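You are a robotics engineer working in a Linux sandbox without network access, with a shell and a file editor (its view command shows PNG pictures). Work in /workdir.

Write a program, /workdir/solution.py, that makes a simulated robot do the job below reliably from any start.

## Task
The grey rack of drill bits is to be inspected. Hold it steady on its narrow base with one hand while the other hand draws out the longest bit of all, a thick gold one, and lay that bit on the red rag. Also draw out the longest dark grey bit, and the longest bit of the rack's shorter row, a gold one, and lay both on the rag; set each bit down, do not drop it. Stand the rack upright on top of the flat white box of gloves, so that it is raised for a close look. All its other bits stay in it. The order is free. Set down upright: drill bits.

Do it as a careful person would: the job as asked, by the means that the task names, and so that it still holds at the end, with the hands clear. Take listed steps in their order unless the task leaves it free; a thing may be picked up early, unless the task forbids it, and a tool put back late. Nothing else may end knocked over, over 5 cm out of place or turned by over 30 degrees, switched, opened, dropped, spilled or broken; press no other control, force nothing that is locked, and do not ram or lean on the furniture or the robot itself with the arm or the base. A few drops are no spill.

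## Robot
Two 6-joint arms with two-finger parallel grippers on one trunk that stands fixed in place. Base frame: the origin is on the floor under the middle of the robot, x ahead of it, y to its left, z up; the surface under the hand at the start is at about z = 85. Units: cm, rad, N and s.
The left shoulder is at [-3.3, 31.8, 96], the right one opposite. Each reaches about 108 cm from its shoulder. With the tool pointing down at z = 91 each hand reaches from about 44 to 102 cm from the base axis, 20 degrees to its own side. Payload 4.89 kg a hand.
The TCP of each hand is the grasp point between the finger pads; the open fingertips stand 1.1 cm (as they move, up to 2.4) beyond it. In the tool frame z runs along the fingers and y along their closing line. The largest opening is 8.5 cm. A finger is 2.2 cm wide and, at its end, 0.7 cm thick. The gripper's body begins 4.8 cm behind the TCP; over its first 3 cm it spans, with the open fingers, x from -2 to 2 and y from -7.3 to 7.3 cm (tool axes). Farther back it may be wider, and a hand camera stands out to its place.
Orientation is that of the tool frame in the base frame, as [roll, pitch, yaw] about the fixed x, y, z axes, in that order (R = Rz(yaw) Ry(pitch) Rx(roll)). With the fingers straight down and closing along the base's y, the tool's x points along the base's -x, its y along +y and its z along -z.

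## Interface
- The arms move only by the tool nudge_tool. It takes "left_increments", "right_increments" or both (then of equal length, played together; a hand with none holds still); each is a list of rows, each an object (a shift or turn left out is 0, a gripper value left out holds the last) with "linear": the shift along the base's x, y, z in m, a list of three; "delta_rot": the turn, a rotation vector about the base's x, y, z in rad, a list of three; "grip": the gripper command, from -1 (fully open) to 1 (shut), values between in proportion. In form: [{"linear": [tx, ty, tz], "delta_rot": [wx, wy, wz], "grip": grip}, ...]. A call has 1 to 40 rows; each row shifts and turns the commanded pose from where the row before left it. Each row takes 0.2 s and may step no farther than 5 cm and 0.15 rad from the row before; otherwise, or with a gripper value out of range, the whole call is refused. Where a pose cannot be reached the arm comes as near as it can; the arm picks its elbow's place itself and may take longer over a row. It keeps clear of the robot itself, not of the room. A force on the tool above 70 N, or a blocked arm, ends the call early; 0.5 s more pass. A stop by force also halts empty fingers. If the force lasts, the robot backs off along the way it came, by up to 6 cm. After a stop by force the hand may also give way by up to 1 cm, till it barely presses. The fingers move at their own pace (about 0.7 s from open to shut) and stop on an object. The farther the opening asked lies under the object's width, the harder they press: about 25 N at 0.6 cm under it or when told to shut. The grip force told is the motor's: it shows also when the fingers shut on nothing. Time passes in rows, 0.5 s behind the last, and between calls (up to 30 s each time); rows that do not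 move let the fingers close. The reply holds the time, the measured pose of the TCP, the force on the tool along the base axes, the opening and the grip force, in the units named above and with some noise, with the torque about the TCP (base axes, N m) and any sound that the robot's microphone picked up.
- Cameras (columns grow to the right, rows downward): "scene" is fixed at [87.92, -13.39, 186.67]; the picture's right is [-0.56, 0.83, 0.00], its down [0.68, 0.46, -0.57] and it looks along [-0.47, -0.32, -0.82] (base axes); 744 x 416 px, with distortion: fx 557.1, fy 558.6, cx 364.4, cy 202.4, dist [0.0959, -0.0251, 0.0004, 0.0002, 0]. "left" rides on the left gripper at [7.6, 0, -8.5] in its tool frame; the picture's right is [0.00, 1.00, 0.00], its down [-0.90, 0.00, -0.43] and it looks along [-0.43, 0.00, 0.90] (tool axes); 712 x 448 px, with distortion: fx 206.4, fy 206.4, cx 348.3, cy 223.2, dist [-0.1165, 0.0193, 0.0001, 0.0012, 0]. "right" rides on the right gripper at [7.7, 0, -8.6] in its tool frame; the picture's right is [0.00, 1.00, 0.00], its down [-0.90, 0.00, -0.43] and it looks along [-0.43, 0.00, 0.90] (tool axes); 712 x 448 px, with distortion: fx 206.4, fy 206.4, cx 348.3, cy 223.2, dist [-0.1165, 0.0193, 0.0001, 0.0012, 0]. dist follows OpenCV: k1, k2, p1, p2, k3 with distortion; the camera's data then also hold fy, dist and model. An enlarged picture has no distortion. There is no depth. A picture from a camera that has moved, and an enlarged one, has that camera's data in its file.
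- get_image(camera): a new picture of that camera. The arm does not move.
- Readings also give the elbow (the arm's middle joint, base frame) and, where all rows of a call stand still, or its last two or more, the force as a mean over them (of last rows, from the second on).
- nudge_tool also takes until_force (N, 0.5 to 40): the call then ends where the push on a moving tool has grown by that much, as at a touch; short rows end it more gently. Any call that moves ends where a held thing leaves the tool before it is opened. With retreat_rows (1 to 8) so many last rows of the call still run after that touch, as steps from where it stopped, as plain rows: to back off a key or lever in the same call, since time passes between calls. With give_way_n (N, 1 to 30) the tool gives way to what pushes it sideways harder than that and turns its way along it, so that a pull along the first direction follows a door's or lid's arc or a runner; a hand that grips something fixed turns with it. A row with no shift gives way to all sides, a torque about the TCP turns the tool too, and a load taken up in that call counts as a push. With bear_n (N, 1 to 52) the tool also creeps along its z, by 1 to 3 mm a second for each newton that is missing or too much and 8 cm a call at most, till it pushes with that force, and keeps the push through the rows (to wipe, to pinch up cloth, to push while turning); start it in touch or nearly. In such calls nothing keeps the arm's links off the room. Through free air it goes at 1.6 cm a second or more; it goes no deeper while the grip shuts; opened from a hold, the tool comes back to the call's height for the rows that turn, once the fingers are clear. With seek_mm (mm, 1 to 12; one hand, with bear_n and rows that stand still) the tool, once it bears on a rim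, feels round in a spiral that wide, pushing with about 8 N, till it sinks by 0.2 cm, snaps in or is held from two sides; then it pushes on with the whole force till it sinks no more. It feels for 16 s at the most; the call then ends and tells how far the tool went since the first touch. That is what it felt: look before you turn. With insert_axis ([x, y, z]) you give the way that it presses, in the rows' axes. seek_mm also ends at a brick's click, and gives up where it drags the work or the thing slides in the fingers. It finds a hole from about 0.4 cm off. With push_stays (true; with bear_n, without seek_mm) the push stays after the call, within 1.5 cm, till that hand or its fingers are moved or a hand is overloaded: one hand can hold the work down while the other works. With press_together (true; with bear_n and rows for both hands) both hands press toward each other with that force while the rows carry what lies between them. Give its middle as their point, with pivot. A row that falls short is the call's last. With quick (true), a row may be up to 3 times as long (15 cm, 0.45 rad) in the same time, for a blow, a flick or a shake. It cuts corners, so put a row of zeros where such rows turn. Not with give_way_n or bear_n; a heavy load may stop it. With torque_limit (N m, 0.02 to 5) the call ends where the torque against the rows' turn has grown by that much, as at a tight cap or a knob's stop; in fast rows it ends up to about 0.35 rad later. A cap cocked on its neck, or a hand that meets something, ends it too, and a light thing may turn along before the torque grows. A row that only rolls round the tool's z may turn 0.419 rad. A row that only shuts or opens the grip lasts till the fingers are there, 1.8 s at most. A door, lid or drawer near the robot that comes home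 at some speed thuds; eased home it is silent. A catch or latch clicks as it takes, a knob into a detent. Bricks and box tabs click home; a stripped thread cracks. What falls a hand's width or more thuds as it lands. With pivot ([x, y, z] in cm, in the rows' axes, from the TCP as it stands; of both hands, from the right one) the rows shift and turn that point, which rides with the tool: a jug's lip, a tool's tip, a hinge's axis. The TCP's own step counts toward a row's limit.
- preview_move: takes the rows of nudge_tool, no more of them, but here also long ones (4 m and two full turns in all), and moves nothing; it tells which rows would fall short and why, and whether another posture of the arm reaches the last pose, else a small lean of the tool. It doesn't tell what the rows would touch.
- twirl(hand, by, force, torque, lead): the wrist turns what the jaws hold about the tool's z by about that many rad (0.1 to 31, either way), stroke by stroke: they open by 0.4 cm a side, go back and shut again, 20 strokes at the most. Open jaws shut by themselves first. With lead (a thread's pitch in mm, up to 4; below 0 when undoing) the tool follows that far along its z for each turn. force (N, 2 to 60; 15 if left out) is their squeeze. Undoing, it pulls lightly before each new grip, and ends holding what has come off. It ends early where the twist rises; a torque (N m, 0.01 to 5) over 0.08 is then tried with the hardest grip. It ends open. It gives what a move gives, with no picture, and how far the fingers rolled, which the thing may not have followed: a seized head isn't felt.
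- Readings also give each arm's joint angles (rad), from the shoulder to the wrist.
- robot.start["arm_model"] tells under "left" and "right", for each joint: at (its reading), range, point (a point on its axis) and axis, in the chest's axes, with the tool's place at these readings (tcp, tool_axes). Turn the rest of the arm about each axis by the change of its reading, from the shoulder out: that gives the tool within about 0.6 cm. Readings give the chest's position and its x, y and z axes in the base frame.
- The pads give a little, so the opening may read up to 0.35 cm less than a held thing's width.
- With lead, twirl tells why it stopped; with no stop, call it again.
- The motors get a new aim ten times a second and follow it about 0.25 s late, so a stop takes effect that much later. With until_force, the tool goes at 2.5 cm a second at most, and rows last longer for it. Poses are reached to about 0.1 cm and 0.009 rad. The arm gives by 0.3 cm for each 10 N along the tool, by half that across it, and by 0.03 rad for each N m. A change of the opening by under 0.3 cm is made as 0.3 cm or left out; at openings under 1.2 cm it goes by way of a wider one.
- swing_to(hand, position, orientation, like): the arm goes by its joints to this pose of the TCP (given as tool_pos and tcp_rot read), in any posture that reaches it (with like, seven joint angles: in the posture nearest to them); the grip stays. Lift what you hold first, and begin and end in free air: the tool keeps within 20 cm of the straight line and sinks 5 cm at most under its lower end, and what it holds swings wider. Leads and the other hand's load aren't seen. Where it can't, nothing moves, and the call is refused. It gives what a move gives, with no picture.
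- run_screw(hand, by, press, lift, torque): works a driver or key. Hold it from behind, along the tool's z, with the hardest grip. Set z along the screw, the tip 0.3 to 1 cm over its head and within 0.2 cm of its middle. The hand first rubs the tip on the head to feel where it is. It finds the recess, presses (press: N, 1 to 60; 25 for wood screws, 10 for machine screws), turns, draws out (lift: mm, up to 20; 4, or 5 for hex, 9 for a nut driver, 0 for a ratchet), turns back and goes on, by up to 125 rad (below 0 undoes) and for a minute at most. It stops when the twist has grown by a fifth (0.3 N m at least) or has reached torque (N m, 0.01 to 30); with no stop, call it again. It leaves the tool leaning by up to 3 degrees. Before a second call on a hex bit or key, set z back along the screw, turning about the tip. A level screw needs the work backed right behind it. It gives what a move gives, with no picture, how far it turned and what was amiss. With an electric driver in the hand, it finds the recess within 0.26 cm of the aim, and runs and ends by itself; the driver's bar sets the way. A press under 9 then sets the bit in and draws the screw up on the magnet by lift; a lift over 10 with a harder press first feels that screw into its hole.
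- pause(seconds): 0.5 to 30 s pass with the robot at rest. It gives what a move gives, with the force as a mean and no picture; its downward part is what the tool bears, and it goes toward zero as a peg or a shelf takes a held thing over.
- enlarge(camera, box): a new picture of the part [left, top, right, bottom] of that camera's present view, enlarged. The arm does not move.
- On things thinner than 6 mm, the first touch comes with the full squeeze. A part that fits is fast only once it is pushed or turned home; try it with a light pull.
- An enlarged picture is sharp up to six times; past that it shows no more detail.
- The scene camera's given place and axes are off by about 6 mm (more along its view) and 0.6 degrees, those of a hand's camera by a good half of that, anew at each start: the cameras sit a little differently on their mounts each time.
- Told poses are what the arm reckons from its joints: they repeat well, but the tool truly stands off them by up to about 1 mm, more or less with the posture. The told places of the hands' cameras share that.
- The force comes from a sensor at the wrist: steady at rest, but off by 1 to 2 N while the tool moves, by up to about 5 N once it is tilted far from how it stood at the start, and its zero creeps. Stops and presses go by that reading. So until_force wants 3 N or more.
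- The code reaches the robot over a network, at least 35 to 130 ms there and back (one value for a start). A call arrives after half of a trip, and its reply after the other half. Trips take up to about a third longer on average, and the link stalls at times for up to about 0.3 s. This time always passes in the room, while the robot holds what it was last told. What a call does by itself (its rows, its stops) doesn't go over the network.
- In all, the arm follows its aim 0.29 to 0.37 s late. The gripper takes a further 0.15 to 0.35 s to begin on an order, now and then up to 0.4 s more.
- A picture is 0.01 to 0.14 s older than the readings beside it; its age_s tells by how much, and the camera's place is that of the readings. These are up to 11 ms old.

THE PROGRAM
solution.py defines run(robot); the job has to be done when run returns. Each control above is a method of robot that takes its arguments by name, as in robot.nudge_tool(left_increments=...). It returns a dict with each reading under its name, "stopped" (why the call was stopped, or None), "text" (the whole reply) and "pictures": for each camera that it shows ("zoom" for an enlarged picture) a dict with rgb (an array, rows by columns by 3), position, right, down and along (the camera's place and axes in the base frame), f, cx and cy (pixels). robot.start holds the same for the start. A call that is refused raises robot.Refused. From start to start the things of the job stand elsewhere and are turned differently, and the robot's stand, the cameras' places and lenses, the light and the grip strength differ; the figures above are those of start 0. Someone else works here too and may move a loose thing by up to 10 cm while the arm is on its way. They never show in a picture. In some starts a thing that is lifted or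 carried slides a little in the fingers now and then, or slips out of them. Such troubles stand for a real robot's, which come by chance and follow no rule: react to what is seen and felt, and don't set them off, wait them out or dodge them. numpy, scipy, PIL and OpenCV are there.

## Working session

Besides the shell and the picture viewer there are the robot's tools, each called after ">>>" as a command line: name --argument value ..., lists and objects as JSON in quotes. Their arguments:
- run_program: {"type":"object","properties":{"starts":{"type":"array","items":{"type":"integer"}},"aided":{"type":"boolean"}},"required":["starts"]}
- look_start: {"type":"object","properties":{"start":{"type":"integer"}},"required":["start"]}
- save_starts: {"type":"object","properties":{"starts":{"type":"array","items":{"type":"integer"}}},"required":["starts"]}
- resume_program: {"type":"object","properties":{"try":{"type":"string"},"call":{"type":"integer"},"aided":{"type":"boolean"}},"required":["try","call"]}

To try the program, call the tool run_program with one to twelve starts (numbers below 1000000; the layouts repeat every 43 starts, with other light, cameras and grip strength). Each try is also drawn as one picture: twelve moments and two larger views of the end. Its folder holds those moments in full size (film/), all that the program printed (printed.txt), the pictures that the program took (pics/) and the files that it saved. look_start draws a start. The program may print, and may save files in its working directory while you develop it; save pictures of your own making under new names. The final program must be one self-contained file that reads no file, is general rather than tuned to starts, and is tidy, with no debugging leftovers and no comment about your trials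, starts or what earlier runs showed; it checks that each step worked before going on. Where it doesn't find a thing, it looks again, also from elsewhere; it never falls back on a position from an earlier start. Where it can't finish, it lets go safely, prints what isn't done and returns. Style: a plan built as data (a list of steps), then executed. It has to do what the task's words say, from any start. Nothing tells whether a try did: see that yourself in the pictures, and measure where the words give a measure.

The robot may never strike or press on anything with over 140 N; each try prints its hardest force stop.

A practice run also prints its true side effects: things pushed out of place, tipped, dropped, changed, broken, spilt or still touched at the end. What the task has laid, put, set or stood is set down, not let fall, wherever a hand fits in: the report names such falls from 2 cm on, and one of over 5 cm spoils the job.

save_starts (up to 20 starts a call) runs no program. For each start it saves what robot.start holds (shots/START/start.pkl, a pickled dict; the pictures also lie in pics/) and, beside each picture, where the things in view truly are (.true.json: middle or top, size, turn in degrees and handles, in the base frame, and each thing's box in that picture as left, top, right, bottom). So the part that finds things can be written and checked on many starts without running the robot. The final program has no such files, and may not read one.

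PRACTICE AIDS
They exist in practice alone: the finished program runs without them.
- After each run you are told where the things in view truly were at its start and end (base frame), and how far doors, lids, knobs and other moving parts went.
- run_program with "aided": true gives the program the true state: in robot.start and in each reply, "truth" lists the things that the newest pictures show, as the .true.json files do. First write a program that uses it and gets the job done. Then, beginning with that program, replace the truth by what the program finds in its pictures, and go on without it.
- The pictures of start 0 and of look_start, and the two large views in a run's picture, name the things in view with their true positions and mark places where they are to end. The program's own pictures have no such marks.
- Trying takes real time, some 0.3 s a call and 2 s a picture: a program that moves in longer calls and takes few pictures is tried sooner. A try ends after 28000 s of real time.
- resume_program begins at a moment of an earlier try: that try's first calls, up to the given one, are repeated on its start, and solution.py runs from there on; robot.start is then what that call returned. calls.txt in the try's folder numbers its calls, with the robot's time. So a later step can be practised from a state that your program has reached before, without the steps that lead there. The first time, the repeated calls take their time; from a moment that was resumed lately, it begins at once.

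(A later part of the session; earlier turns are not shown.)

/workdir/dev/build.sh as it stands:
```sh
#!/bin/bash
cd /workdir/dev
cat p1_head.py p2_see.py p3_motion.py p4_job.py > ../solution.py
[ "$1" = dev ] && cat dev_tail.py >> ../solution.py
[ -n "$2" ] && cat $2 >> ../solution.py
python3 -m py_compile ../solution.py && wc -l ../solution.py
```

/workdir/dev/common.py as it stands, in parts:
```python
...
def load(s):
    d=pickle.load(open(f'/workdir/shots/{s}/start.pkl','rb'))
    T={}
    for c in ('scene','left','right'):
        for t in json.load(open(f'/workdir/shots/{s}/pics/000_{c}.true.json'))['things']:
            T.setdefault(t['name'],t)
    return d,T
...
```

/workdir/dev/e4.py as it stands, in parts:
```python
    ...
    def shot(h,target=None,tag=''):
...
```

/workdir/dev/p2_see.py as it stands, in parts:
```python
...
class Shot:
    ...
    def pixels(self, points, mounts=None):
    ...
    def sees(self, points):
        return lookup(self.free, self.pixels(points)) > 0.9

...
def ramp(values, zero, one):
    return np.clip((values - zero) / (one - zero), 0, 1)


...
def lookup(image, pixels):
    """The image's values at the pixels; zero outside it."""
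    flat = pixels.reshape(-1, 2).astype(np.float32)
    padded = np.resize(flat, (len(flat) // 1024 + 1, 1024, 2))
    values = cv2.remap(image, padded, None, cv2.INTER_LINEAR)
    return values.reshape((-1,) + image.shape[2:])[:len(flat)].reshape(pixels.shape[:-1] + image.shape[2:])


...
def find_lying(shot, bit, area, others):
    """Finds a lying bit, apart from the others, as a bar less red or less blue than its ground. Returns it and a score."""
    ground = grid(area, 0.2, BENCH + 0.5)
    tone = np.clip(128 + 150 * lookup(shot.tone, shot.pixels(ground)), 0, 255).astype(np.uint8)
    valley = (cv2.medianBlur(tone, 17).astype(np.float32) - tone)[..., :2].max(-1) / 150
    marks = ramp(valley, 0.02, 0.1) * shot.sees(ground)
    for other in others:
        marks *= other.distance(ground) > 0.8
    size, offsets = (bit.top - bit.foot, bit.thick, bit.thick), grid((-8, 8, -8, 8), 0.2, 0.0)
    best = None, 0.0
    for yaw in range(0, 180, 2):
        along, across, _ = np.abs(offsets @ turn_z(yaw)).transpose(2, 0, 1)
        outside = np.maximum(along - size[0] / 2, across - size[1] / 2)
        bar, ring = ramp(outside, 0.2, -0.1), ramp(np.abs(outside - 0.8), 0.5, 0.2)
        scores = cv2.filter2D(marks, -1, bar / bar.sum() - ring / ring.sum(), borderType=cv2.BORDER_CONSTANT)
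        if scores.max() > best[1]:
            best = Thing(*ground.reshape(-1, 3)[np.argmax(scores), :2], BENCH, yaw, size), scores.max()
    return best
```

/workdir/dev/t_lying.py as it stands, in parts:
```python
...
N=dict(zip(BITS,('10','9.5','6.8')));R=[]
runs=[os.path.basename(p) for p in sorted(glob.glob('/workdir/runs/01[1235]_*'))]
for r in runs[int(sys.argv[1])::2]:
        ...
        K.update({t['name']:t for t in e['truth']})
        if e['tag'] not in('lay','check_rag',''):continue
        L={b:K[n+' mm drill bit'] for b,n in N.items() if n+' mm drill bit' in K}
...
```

View /workdir/dev/out/z.png

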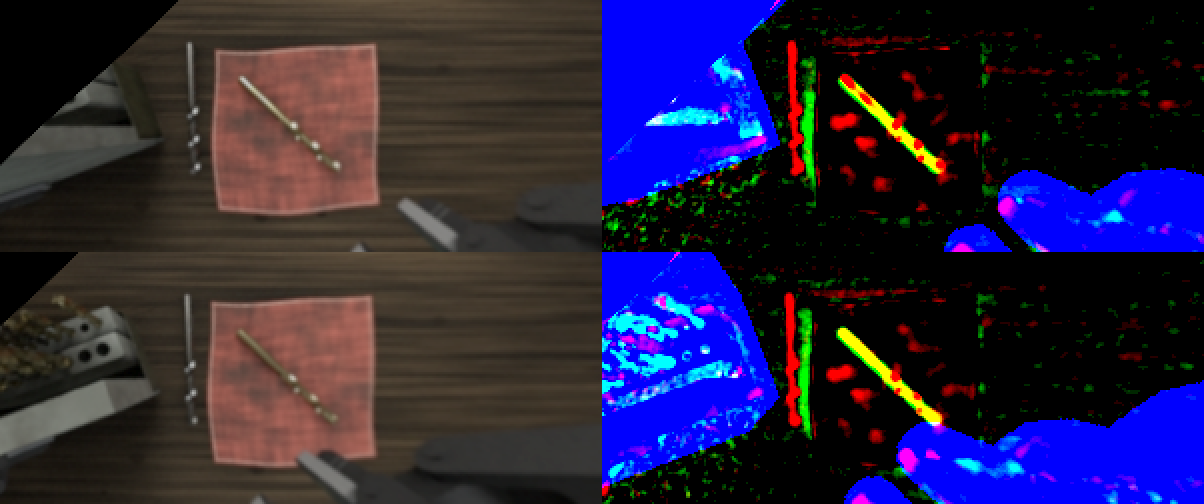

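```bash
cd /workdir/dev; python3 - <<'E'
s=open('p2_see.py').read()
old='''    tone = np.clip(128 + 150 * lookup(shot.tone, shot.pixels(ground)), 0, 255).astype(np.uint8)
    valley = (cv2.medianBlur(tone, 17).astype(np.float32) - tone)[..., :2].max(-1) / 150
    marks = ramp(valley, 0.02, 0.1) * shot.sees(ground)
'''
new='''    tone, seen = lookup(shot.tone, shot.pixels(ground)), shot.sees(ground)
    tone[..., 1] = np.minimum(tone[..., 1], np.median(tone[seen, 1]) if seen.any() else 0.0)
    tone = np.clip(128 + 150 * tone, 0, 255).astype(np.uint8)
    valley = (cv2.medianBlur(tone, 17).astype(np.float32) - tone)[..., :2].max(-1) / 150
    marks = ramp(valley, 0.02, 0.1) * seen
'''
assert old in s
open('p2_see.py','w').write(s.replace(old,new))
s=open('t_lying.py').read()
s=s.replace("'/workdir/runs/01[1235]_*'))]","'/workdir/runs/01[356]_*')+glob.glob('/workdir/runs/020_*'))]").replace("('lay','check_rag','')","('lay','check_rag','','take_stray')")
open('t_lying.py','w').write(s)
E
python3 t_lying.py 0 & python3 t_lying.py 1; wait; ./r <<'E'
import pickle,numpy as np
R=pickle.load(open('out/ly0.pkl','rb'))+pickle.load(open('out/ly1.pkl','rb'))
T=sorted([r for r in R if r[3]],key=lambda r:r[4]);F=sorted([r for r in R if not r[3]],key=lambda r:-r[4])
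print(len(T),len(F));print(*T[:16],sep='\n');print();print(*F[:8],sep='\n');print([r for r in T if r[5]>1.2 and r[4]>.55][:12])
print([r for r in T if r[0]=='020_start2'][2:10])
E
```

```text
324 147
('015_start66', 11, '', 1, 0.24, np.float64(8.5))
('015_start66', 8, '', 1, 0.3, np.float64(9.2))
('020_start2', 14, 'take_stray', 1, 0.33, np.float64(0.9))
('020_start2', 19, 'take_stray', 1, 0.35, np.float64(4.8))
('020_start2', 24, 'take_stray', 1, 0.35, np.float64(5.4))
('020_start2', 29, 'take_stray', 1, 0.35, np.float64(5.4))
('015_start125', 15, '', 1, 0.39, np.float64(2.6))
('015_start23', 15, '', 1, 0.55, np.float64(2.1))
('015_start66', 11, '', 1, 0.6, np.float64(1.7))
('015_start23', 11, '', 1, 0.64, np.float64(0.2))
('015_start125', 15, '', 1, 0.66, np.float64(0.8))
('015_start23', 13, '', 1, 0.66, np.float64(0.2))
('015_start66', 8, '', 1, 0.66, np.float64(0.9))
('020_start2', 12, 'take_stray', 1, 0.67, np.float64(0.6))
('015_start125', 12, '', 1, 0.69, np.float64(0.6))
('015_start125', 10, '', 1, 0.7, np.float64(0.4))

('020_start3', 16, 'take_stray', 0, 0.51, 0.2)
('020_start3', 21, 'take_stray', 0, 0.49, 0.2)
('020_start3', 26, 'take_stray', 0, 0.49, 0.2)
('020_start3', 31, 'take_stray', 0, 0.49, 0.2)
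('020_start1', 21, 'take_stray', 0, 0.36, 0.2)
('015_start14', 13, '', 0, 0.32, 0.2)
('015_start23', 12, '', 0, 0.31, 0.2)
('015_start14', 14, '', 0, 0.31, 0.2)
[('015_start66', 11, '', 1, 0.6, np.float64(1.7)), ('015_start66', 7, '', 1, 0.7, np.float64(1.4)), ('015_start66', 9, '', 1, 0.73, np.float64(1.4)), ('020_start7', 15, 'lay', 1, 0.87, np.float64(1.4))]
[('020_start2', 24, 'take_stray', 1, 0.35, np.float64(5.4)), ('020_start2', 29, 'take_stray', 1, 0.35, np.float64(5.4)), ('020_start2', 12, 'take_stray', 1, 0.67, np.float64(0.6)), ('020_start2', 13, 'take_stray', 1, 0.7, np.float64(0.5)), ('020_start2', 18, 'take_stray', 1, 0.7, np.float64(0.5)), ('020_start2', 23, 'take_stray', 1, 0.7, np.float64(0.4)), ('020_start2', 27, 'take_stray', 1, 0.7, np.float64(0.6)), ('020_start2', 28, 'take_stray', 1, 0.7, np.float64(0.5))]
```

```bash
cd /workdir/dev; python3 mk_fault.py 2:bit-mid-2-0.6 13:bit-mid-1-0.4 15:bit-mid-3-0.7 16:bit-mid-1-0.8 17:rack-late 18:rack-high-0.9 19:bit-mid-2-0.3
```

```text
1313 ../solution.py
```

>>> run_program --starts '[2,13,15,16,17,18,19]' --aided true

```text
start 2: the program ran to its end; ended at 275 s after 126 calls; force stops 0; side effects: none; picture: runs/021_start2/film.png
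truly, at the start (base frame, cm): drill index middle [58.3, -35.0, 93.2], turned -96.0 degrees; 10 mm drill bit middle [58.3, -30.0, 95.7], turned -12.0 degrees; shop rag middle [53.3, -14.2, 85.1], its own corners [[44.4, -6.0, 85.1], [45.0, -22.7, 85.2], [61.7, -22.2, 85.1], [61.1, -5.5, 85.2]], 100% lying open; 9.5 mm drill bit middle [58.2, -31.4, 95.5], turned 25.0 degrees; 6.8 mm drill bit middle [56.1, -29.6, 93.6], turned -96.0 degrees; box of nitrile gloves middle [51.3, -82.1, 88.3], turned 115.0 degrees; 7 mm drill bit middle [57.3, -40.3, 94.4], turned -76.0 degrees; 4 mm drill bit middle [55.0, -40.4, 92.4], turned -49.0 degrees; 4.2 mm drill bit middle [55.1, -39.6, 92.5], turned -86.0 degrees; 7.2 mm drill bit middle [57.4, -39.1, 94.5], turned -113.0 degrees; 4.5 mm drill bit middle [55.2, -38.7, 92.6], turned -123.0 degrees; 7.5 mm drill bit middle [57.5, -37.9, 94.6], turned -150.0 degrees; 4.8 mm drill bit middle [55.3, -37.8, 92.8], turned -160.0 degrees; 5 mm drill bit middle [55.4, -36.8, 92.8], turned 163.0 degrees; 8 mm drill bit middle [57.6, -36.7, 94.8], turned 173.0 degrees; 5.2 mm drill bit middle [55.5, -35.9, 92.9], turned 126.0 degrees
truly, at the end (base frame, cm): drill index middle [51.2, -82.1, 99.8], turned -64.0 degrees; 10 mm drill bit middle [53.0, -14.9, 85.6], turned 137.0 degrees; shop rag middle [53.3, -14.2, 85.1], its own corners [[44.4, -6.0, 85.1], [45.0, -22.7, 85.2], [61.7, -22.2, 85.1], [61.1, -5.5, 85.2]], 100% lying open; 9.5 mm drill bit middle [55.4, -17.1, 85.5], turned 136.0 degrees; 6.8 mm drill bit middle [51.0, -12.5, 85.4], turned -44.0 degrees; box of nitrile gloves middle [51.3, -82.1, 88.3], turned 115.0 degrees; 9 mm drill bit middle [49.8, -80.3, 101.8], turned 94.0 degrees; 8.7 mm drill bit middle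 [50.4, -81.6, 101.7], turned 131.0 degrees; 6.4 mm drill bit middle [47.5, -80.6, 100.0], turned 10.0 degrees; 6 mm drill bit middle [47.9, -81.6, 99.8], turned 47.0 degrees; 8.5 mm drill bit middle [50.9, -82.8, 101.6], turned 168.0 degrees; 8 mm drill bit middle [51.5, -83.9, 101.4], turned -155.0 degrees; 7.5 mm drill bit middle [52.0, -85.0, 101.2], turned -118.0 degrees; 7.2 mm drill bit middle [52.6, -86.1, 101.1], turned -81.0 degrees; 7 mm drill bit middle [53.1, -87.1, 101.0], turned -44.0 degrees
truly, parts that move: receiver switch slides from 0 (shut) to 10 (open) mm: 0 at the start, 0 to 0 on the way, 0 at the end; tester button slides from 0 (shut) to 3 (open) mm: -0 at the start, -0 to -0 on the way, -0 at the end; servo arm turns from -50 (shut) to 50 (open) degrees: -0 at the start, -0 to -0 on the way, -0 at the end
FAULT bit-mid-2-0.6
Trouble with 'lay the longest dark grey bit on the rag': the left hand was stopped: the held thing left the tool
Done.

start 13: the program ran to its end; ended at 287 s after 128 calls; force stops 0; side effects: none; picture: runs/021_start13/film.png
truly, at the start (base frame, cm): drill index middle [39.8, -36.7, 93.2], turned 81.0 degrees; 10 mm drill bit middle [39.5, -41.7, 95.7], turned 165.0 degrees; shop rag middle [43.3, -14.2, 85.1], its own corners [[34.4, -6.0, 85.1], [35.0, -22.7, 85.2], [51.7, -22.2, 85.1], [51.1, -5.5, 85.2]], 100% lying open; 9.5 mm drill bit middle [39.7, -40.3, 95.5], turned -158.0 degrees; 6.8 mm drill bit middle [41.6, -42.2, 93.6], turned 81.0 degrees; box of nitrile gloves middle [44.7, -76.8, 88.3], turned -172.0 degrees; 9 mm drill bit middle [39.9, -38.9, 95.3], turned -121.0 degrees; 6.4 mm drill bit middle [42.0, -40.1, 93.5], turned 155.0 degrees; 8.7 mm drill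 bit middle [40.1, -37.6, 95.1], turned -84.0 degrees; 6 mm drill bit middle [42.2, -39.0, 93.3], turned -168.0 degrees; 5.8 mm drill bit middle [42.3, -38.0, 93.2], turned -131.0 degrees; 8.5 mm drill bit middle [40.4, -36.3, 95.1], turned -47.0 degrees; 5.5 mm drill bit middle [42.5, -37.0, 93.1], turned -94.0 degrees; 8 mm drill bit middle [40.6, -35.0, 94.8], turned -10.0 degrees; 5.2 mm drill bit middle [42.6, -36.0, 92.9], turned -57.0 degrees; 7.5 mm drill bit middle [40.8, -33.8, 94.6], turned 27.0 degrees
truly, at the end (base frame, cm): drill index middle [44.7, -76.9, 99.8], turned 8.0 degrees; 10 mm drill bit middle [43.1, -14.5, 85.6], turned 136.0 degrees; shop rag middle [43.3, -14.2, 85.1], its own corners [[34.4, -6.0, 85.1], [35.0, -22.7, 85.2], [51.7, -22.2, 85.1], [51.1, -5.5, 85.2]], 100% lying open; 9.5 mm drill bit middle [45.4, -16.7, 85.5], turned 136.0 degrees; 6.8 mm drill bit middle [40.8, -12.2, 85.4], turned -44.0 degrees; box of nitrile gloves middle [44.7, -76.8, 88.3], turned -172.0 degrees; 8.5 mm drill bit middle [45.2, -77.3, 101.6], turned -120.0 degrees; 8 mm drill bit middle [46.4, -77.1, 101.4], turned -83.0 degrees; 8.7 mm drill bit middle [43.9, -77.5, 101.7], turned -157.0 degrees; 7.5 mm drill bit middle [47.7, -76.9, 101.2], turned -46.0 degrees; 9 mm drill bit middle [42.5, -77.6, 101.8], turned 166.0 degrees; 7.2 mm drill bit middle [48.9, -76.7, 101.1], turned -9.0 degrees; 7 mm drill bit middle [50.0, -76.6, 101.0], turned 28.0 degrees; 5.5 mm drill bit middle [45.2, -79.5, 99.6], turned -167.0 degrees; 6.4 mm drill bit middle [42.1, -79.9, 100.0], turned 82.0 degrees; 4 mm drill bit middle [50.7, -78.7, 99.0], turned 55.0 degrees
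truly, parts that move: receiver switch slides from 0 (shut) to 10 (open) mm: 0 at the start, 0 to 0 on the way, 0 at the end; tester button slides from 0 (shut) to 3 (open) mm: -0 at the start, -0 to -0 on the way, -0 at the end
FAULT bit-mid-1-0.4
Trouble with 'lay the longest bit on the rag': the left hand was stopped: the held thing left the tool
Done.

start 15: the program ran to its end; ended at 271 s after 127 calls; force stops 0; side effects: none; picture: runs/021_start15/film.png
truly, at the start (base frame, cm): drill index middle [43.3, -55.8, 93.2], turned 26.0 degrees; 10 mm drill bit middle [39.0, -58.4, 95.7], turned 110.0 degrees; shop rag middle [43.3, -24.2, 85.1], its own corners [[34.4, -16.0, 85.1], [35.0, -32.7, 85.2], [51.7, -32.2, 85.1], [51.1, -15.5, 85.2]], 100% lying open; 9.5 mm drill bit middle [40.3, -57.8, 95.5], turned 147.0 degrees; 6.8 mm drill bit middle [39.8, -60.5, 93.6], turned 26.0 degrees; box of nitrile gloves middle [38.2, -88.6, 88.3], turned -71.0 degrees; 9 mm drill bit middle [41.5, -57.2, 95.3], turned -176.0 degrees; 8.7 mm drill bit middle [42.7, -56.6, 95.1], turned -139.0 degrees; 8.5 mm drill bit middle [43.9, -56.0, 95.1], turned -102.0 degrees; 8 mm drill bit middle [45.1, -55.4, 94.8], turned -65.0 degrees; 7.5 mm drill bit middle [46.2, -54.9, 94.6], turned -28.0 degrees; 7.2 mm drill bit middle [47.2, -54.3, 94.5], turned 9.0 degrees; 7 mm drill bit middle [48.3, -53.8, 94.4], turned 46.0 degrees; 6.4 mm drill bit middle [41.8, -59.5, 93.5], turned 100.0 degrees; 6 mm drill bit middle [42.8, -59.0, 93.3], turned 137.0 degrees; 5.8 mm drill bit middle [43.7, -58.5, 93.2], turned 174.0 degrees
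truly, at the end (base frame, cm): drill index middle [38.0, -88.6, 99.8], turned -71.0 degrees; 10 mm drill bit middle [43.5, -24.5, 85.6], turned 137.0 degrees; shop rag middle [43.3, -24.2, 85.1], its own corners [[34.4, -16.0, 85.1], [35.0, -32.7, 85.2], [51.7, -32.2, 85.1], [51.1, -15.5, 85.2]], 100% lying open; 9.5 mm drill bit middle [45.9, -26.4, 85.5], turned 136.0 degrees; 6.8 mm drill bit middle [41.2, -21.7, 85.4], turned -44.0 degrees; box of nitrile gloves middle [38.2, -88.6, 88.3], turned -71.0 degrees; 9 mm drill bit middle [36.8, -86.6, 101.9], turned 87.0 degrees; 8.7 mm drill bit middle [37.3, -87.9, 101.7], turned 124.0 degrees; 6.4 mm drill bit middle [34.5, -86.6, 100.1], turned 3.0 degrees; insulating tape middle [62.0, 33.0, 85.9], turned -90.0 degrees; 8.5 mm drill bit middle [37.7, -89.1, 101.7], turned 161.0 degrees; 6 mm drill bit middle [34.9, -87.6, 99.9], turned 40.0 degrees; 8 mm drill bit middle [38.1, -90.3, 101.4], turned -162.0 degrees; cover screw middle [58.7, -66.3, 85.4], turned 3.0 degrees; pliers middle [63.2, 45.3, 85.8], turned 10.0 degrees; 5.8 mm drill bit middle [35.2, -88.6, 99.8], turned 77.0 degrees
truly, parts that move: receiver switch slides from 0 (shut) to 10 (open) mm: 0 at the start, 0 to 0 on the way, 0 at the end; tester button slides from 0 (shut) to 3 (open) mm: -0 at the start, -0 to -0 on the way, -0 at the end
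FAULT bit-mid-3-0.7
Trouble with 'lay the longest bit of the short row on the rag': the left hand was stopped: the held thing left the tool
Done.

start 16: the program ran to its end; ended at 241 s after 114 calls; force stops 0; side effects: drill was dropped, not set down; picture: runs/021_start16/film.png
truly, at the start (base frame, cm): drill index middle [48.4, -43.5, 93.2], turned -157.0 degrees; 10 mm drill bit middle [52.8, -41.1, 95.7], turned -73.0 degrees; shop rag middle [48.3, -19.2, 85.1], its own corners [[39.4, -11.0, 85.1], [40.0, -27.7, 85.2], [56.7, -27.2, 85.1], [56.1, -10.5, 85.2]], 100% lying open; 9.5 mm drill bit middle [51.5, -41.6, 95.5], turned -36.0 degrees; 6.8 mm drill bit middle [52.1, -39.0, 93.6], turned -157.0 degrees; box of nitrile gloves middle [49.1, -85.8, 88.3], turned -97.0 degrees; 8.5 mm drill bit middle [47.8, -43.2, 95.1], turned 75.0 degrees; 8 mm drill bit middle [46.6, -43.7, 94.8], turned 112.0 degrees; 7.5 mm drill bit middle [45.4, -44.2, 94.6], turned 149.0 degrees; 7.2 mm drill bit middle [44.3, -44.7, 94.5], turned -174.0 degrees; 8.7 mm drill bit middle [49.0, -42.7, 95.1], turned 38.0 degrees; 7 mm drill bit middle [43.3, -45.1, 94.4], turned -137.0 degrees; 9 mm drill bit middle [50.2, -42.2, 95.3], turned 1.0 degrees; 5 mm drill bit middle [45.4, -41.8, 92.8], turned 102.0 degrees; 4.8 mm drill bit middle [44.5, -42.2, 92.8], turned 139.0 degrees; 5.2 mm drill bit middle [46.3, -41.4, 92.9], turned 65.0 degrees
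truly, at the end (base frame, cm): drill index middle [48.8, -85.8, 99.8], turned -97.0 degrees; 10 mm drill bit middle [47.2, -19.3, 85.6], turned 120.0 degrees; shop rag middle [47.3, -19.8, 85.1], its own corners [[38.6, -11.4, 85.1], [38.9, -28.0, 85.2], [55.6, -27.9, 85.1], [55.3, -11.2, 85.2]], 100% lying open; 9.5 mm drill bit middle [50.2, -23.2, 85.6], turned 135.0 degrees; 6.8 mm drill bit middle [44.1, -16.9, 85.4], turned 136.0 degrees; box of nitrile gloves middle [49.1, -85.8, 88.3], turned -97.0 degrees; 9 mm drill bit middle [48.6, -83.6, 101.9], turned 61.0 degrees; 6.4 mm drill bit middle [46.5, -82.5, 100.1], turned -23.0 degrees; 6 mm drill bit middle [46.4, -83.6, 99.9], turned 14.0 degrees; 8.7 mm drill bit middle [48.4, -84.9, 101.7], turned 98.0 degrees; 5.8 mm drill bit middle [46.2, -84.6, 99.8], turned 51.0 degrees; 8.5 mm drill bit middle [48.3, -86.2, 101.7], turned 135.0 degrees; 5.5 mm drill bit middle [46.1, -85.6, 99.7], turned 88.0 degrees; 8 mm drill bit middle [48.1, -87.5, 101.4], turned 172.0 degrees; 5.2 mm drill bit middle [46.0, -86.6, 99.5], turned 125.0 degrees; 7.5 mm drill bit middle [48.0, -88.7, 101.2], turned -151.0 degrees
truly, parts that move: receiver switch slides from 0 (shut) to 10 (open) mm: 0 at the start, 0 to 0 on the way, 0 at the end; tester button slides from 0 (shut) to 3 (open) mm: -0 at the start, -0 to -0 on the way, -0 at the end; servo arm turns from -50 (shut) to 50 (open) degrees: -0 at the start, -0 to -0 on the way, -0 at the end
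FAULT bit-mid-1-0.8
Trouble with 'lay the longest bit on the rag': the left hand was stopped: the held thing left the tool
Done.

start 17: the program ran to its end; ended at 296 s after 135 calls; force stops 0; side effects: none; picture: runs/021_start17/film.png
truly, at the start (base frame, cm): drill index middle [49.5, -57.5, 93.2], turned 99.0 degrees; 10 mm drill bit middle [50.8, -62.4, 95.7], turned -177.0 degrees; shop rag middle [48.3, -14.2, 85.1], its own corners [[39.4, -6.0, 85.1], [40.0, -22.7, 85.2], [56.7, -22.2, 85.1], [56.1, -5.5, 85.2]], 100% lying open; 9.5 mm drill bit middle [50.5, -61.0, 95.5], turned -140.0 degrees; 6.8 mm drill bit middle [53.0, -62.3, 93.6], turned 99.0 degrees; box of nitrile gloves middle [50.8, -85.8, 88.3], turned 7.0 degrees; 9 mm drill bit middle [50.3, -59.7, 95.3], turned -103.0 degrees; 8.7 mm drill bit middle [50.1, -58.3, 95.1], turned -66.0 degrees; 8.5 mm drill bit middle [49.9, -57.0, 95.1], turned -29.0 degrees; 8 mm drill bit middle [49.7, -55.8, 94.8], turned 8.0 degrees; 7.5 mm drill bit middle [49.5, -54.5, 94.6], turned 45.0 degrees; 7.2 mm drill bit middle [49.3, -53.4, 94.5], turned 82.0 degrees; 7 mm drill bit middle [49.2, -52.2, 94.4], turned 119.0 degrees; 6.4 mm drill bit middle [52.6, -60.1, 93.5], turned 173.0 degrees; 5.8 mm drill bit middle [52.3, -58.0, 93.2], turned -113.0 degrees; 6 mm drill bit middle [52.5, -59.0, 93.3], turned -150.0 degrees
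truly, at the end (base frame, cm): drill index middle [50.7, -85.9, 99.8], turned 6.0 degrees; 10 mm drill bit middle [48.0, -14.4, 85.6], turned 138.0 degrees; shop rag middle [48.3, -14.2, 85.1], its own corners [[39.4, -6.0, 85.1], [40.0, -22.7, 85.2], [56.7, -22.2, 85.1], [56.1, -5.5, 85.2]], 100% lying open; 9.5 mm drill bit middle [50.3, -16.6, 85.5], turned 137.0 degrees; 6.8 mm drill bit middle [45.8, -12.0, 85.4], turned -44.0 degrees; box of nitrile gloves middle [50.8, -85.8, 88.3], turned 7.0 degrees; 9 mm drill bit middle [48.5, -86.6, 101.9], turned 164.0 degrees; 8.7 mm drill bit middle [49.9, -86.5, 101.7], turned -159.0 degrees; 8.5 mm drill bit middle [51.2, -86.3, 101.7], turned -122.0 degrees; 8 mm drill bit middle [52.5, -86.2, 101.4], turned -85.0 degrees; 7.5 mm drill bit middle [53.7, -86.0, 101.2], turned -48.0 degrees; 7.2 mm drill bit middle [54.9, -85.9, 101.1], turned -10.0 degrees; 7 mm drill bit middle [56.0, -85.8, 101.0], turned 26.0 degrees; 6.4 mm drill bit middle [48.0, -88.9, 100.1], turned 80.0 degrees; 4.2 mm drill bit middle [55.8, -88.1, 99.1], turned 16.0 degrees; 4 mm drill bit middle [56.6, -88.0, 99.0], turned 53.0 degrees
truly, parts that move: receiver switch slides from 0 (shut) to 10 (open) mm: 0 at the start, 0 to 0 on the way, 0 at the end; servo arm turns from -50 (shut) to 50 (open) degrees: -0 at the start, -0 to -0 on the way, -0 at the end; tester button slides from 0 (shut) to 3 (open) mm: -0 at the start, -0 to -0 on the way, -0 at the end
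FAULT rack-late
Trouble with 'stand the rack on the glove box': the right hand was stopped: the held thing left the tool
Done.

start 18: the program ran to its end; ended at 298 s after 139 calls; force stops 0; side effects: none; picture: runs/021_start18/film.png
truly, at the start (base frame, cm): drill index middle [57.6, -41.8, 93.2], turned -83.0 degrees; 10 mm drill bit middle [56.4, -36.9, 95.7], turned 1.0 degrees; shop rag middle [48.3, -19.2, 85.1], its own corners [[39.4, -11.0, 85.1], [40.0, -27.7, 85.2], [56.7, -27.2, 85.1], [56.1, -10.5, 85.2]], 100% lying open; 9.5 mm drill bit middle [56.6, -38.3, 95.5], turned 38.0 degrees; 6.8 mm drill bit middle [54.2, -37.0, 93.6], turned -83.0 degrees; box of nitrile gloves middle [43.2, -80.8, 88.3], turned 54.0 degrees; 7 mm drill bit middle [57.8, -47.1, 94.4], turned -63.0 degrees; 7.2 mm drill bit middle [57.6, -46.0, 94.5], turned -100.0 degrees; 7.5 mm drill bit middle [57.5, -44.8, 94.6], turned -137.0 degrees; 8 mm drill bit middle [57.3, -43.6, 94.8], turned -174.0 degrees; 8.5 mm drill bit middle [57.2, -42.3, 95.1], turned 149.0 degrees; 4.5 mm drill bit middle [55.4, -46.0, 92.6], turned -110.0 degrees; 4.8 mm drill bit middle [55.3, -45.1, 92.8], turned -147.0 degrees; 5 mm drill bit middle [55.2, -44.2, 92.8], turned 176.0 degrees; 8.7 mm drill bit middle [57.0, -41.0, 95.1], turned 112.0 degrees; 5.2 mm drill bit middle [55.1, -43.2, 92.9], turned 139.0 degrees
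truly, at the end (base frame, cm): drill index middle [43.5, -80.8, 99.8], turned -126.0 degrees; 10 mm drill bit middle [48.3, -19.0, 85.6], turned 138.0 degrees; shop rag middle [48.3, -19.2, 85.1], its own corners [[39.4, -11.0, 85.1], [40.0, -27.7, 85.2], [56.7, -27.2, 85.1], [56.1, -10.5, 85.2]], 100% lying open; 9.5 mm drill bit middle [50.7, -21.1, 85.5], turned 137.0 degrees; 6.8 mm drill bit middle [45.9, -16.6, 85.4], turned -44.0 degrees; box of nitrile gloves middle [43.2, -80.8, 88.3], turned 54.0 degrees; 9 mm drill bit middle [44.4, -78.7, 101.8], turned 32.0 degrees; 6.4 mm drill bit middle [43.1, -76.8, 100.0], turned -52.0 degrees; 6 mm drill bit middle [42.4, -77.7, 99.8], turned -15.0 degrees; 8.7 mm drill bit middle [43.6, -79.8, 101.7], turned 69.0 degrees; 5.8 mm drill bit middle [41.8, -78.5, 99.7], turned 22.0 degrees; 8.5 mm drill bit middle [42.8, -80.9, 101.6], turned 106.0 degrees; 5.5 mm drill bit middle [41.2, -79.4, 99.6], turned 59.0 degrees; 8 mm drill bit middle [42.1, -81.9, 101.4], turned 143.0 degrees; 5.2 mm drill bit middle [40.7, -80.2, 99.5], turned 96.0 degrees; 5 mm drill bit middle [40.1, -80.9, 99.4], turned 133.0 degrees
truly, parts that move: receiver switch slides from 0 (shut) to 10 (open) mm: 0 at the start, 0 to 0 on the way, 0 at the end; left stick yoke turns from -28 (shut) to 28 (open) degrees: 0.4 at the start, 0.4 to 0.4 on the way, 0.4 at the end
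FAULT rack-high-0.9
Trouble with 'stand the rack on the glove box': the right hand was stopped: the held thing left the tool
Done.

start 19: the program ran to its end; ended at 276 s after 129 calls; force stops 0; side effects: none; picture: runs/021_start19/film.png
truly, at the start (base frame, cm): drill index middle [41.5, -52.9, 93.2], turned 23.0 degrees; 10 mm drill bit middle [37.1, -55.4, 95.7], turned 107.0 degrees; shop rag middle [43.3, -24.2, 85.1], its own corners [[34.4, -16.0, 85.1], [35.0, -32.7, 85.2], [51.7, -32.2, 85.1], [51.1, -15.5, 85.2]], 100% lying open; 9.5 mm drill bit middle [38.4, -54.8, 95.5], turned 144.0 degrees; 6.8 mm drill bit middle [37.8, -57.4, 93.6], turned 23.0 degrees; box of nitrile gloves middle [43.4, -73.7, 88.3], turned 172.0 degrees; 9 mm drill bit middle [39.7, -54.3, 95.3], turned -179.0 degrees; 8.7 mm drill bit middle [40.9, -53.7, 95.1], turned -142.0 degrees; 8.5 mm drill bit middle [42.1, -53.2, 95.1], turned -105.0 degrees; 8 mm drill bit middle [43.3, -52.7, 94.8], turned -68.0 degrees; 7.5 mm drill bit middle [44.4, -52.2, 94.6], turned -31.0 degrees; 7.2 mm drill bit middle [45.5, -51.8, 94.5], turned 6.0 degrees; 7 mm drill bit middle [46.6, -51.3, 94.4], turned 43.0 degrees; 6.4 mm drill bit middle [39.8, -56.6, 93.5], turned 97.0 degrees; 6 mm drill bit middle [40.8, -56.2, 93.3], turned 134.0 degrees; 5.8 mm drill bit middle [41.8, -55.8, 93.2], turned 171.0 degrees
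truly, at the end (base frame, cm): drill index middle [43.2, -73.7, 99.8], turned -8.0 degrees; 10 mm drill bit middle [43.2, -24.9, 85.6], turned 138.0 degrees; shop rag middle [43.3, -24.2, 85.1], its own corners [[34.4, -16.0, 85.1], [35.0, -32.7, 85.2], [51.7, -32.2, 85.1], [51.1, -15.5, 85.2]], 100% lying open; 9.5 mm drill bit middle [45.5, -26.6, 85.5], turned 136.0 degrees; 6.8 mm drill bit middle [40.9, -21.9, 85.4], turned -44.0 degrees; box of nitrile gloves middle [43.4, -73.7, 88.3], turned 172.0 degrees; 9 mm drill bit middle [40.9, -73.9, 101.8], turned 150.0 degrees; 8.7 mm drill bit middle [42.2, -74.1, 101.7], turned -173.0 degrees; 8.5 mm drill bit middle [43.5, -74.3, 101.6], turned -136.0 degrees; 8 mm drill bit middle [44.8, -74.4, 101.4], turned -99.0 degrees; 7.5 mm drill bit middle [46.0, -74.6, 101.2], turned -62.0 degrees; 7.2 mm drill bit middle [47.2, -74.8, 101.0], turned -25.0 degrees; 7 mm drill bit middle [48.4, -74.9, 101.0], turned 12.0 degrees; 6.4 mm drill bit middle [39.8, -76.0, 100.0], turned 66.0 degrees; 6 mm drill bit middle [40.9, -76.1, 99.8], turned 103.0 degrees; 5.8 mm drill bit middle [41.9, -76.3, 99.7], turned 140.0 degrees
FAULT bit-mid-2-0.3
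Trouble with 'lay the longest dark grey bit on the rag': the left hand was stopped: the held thing left the tool
Done.
```

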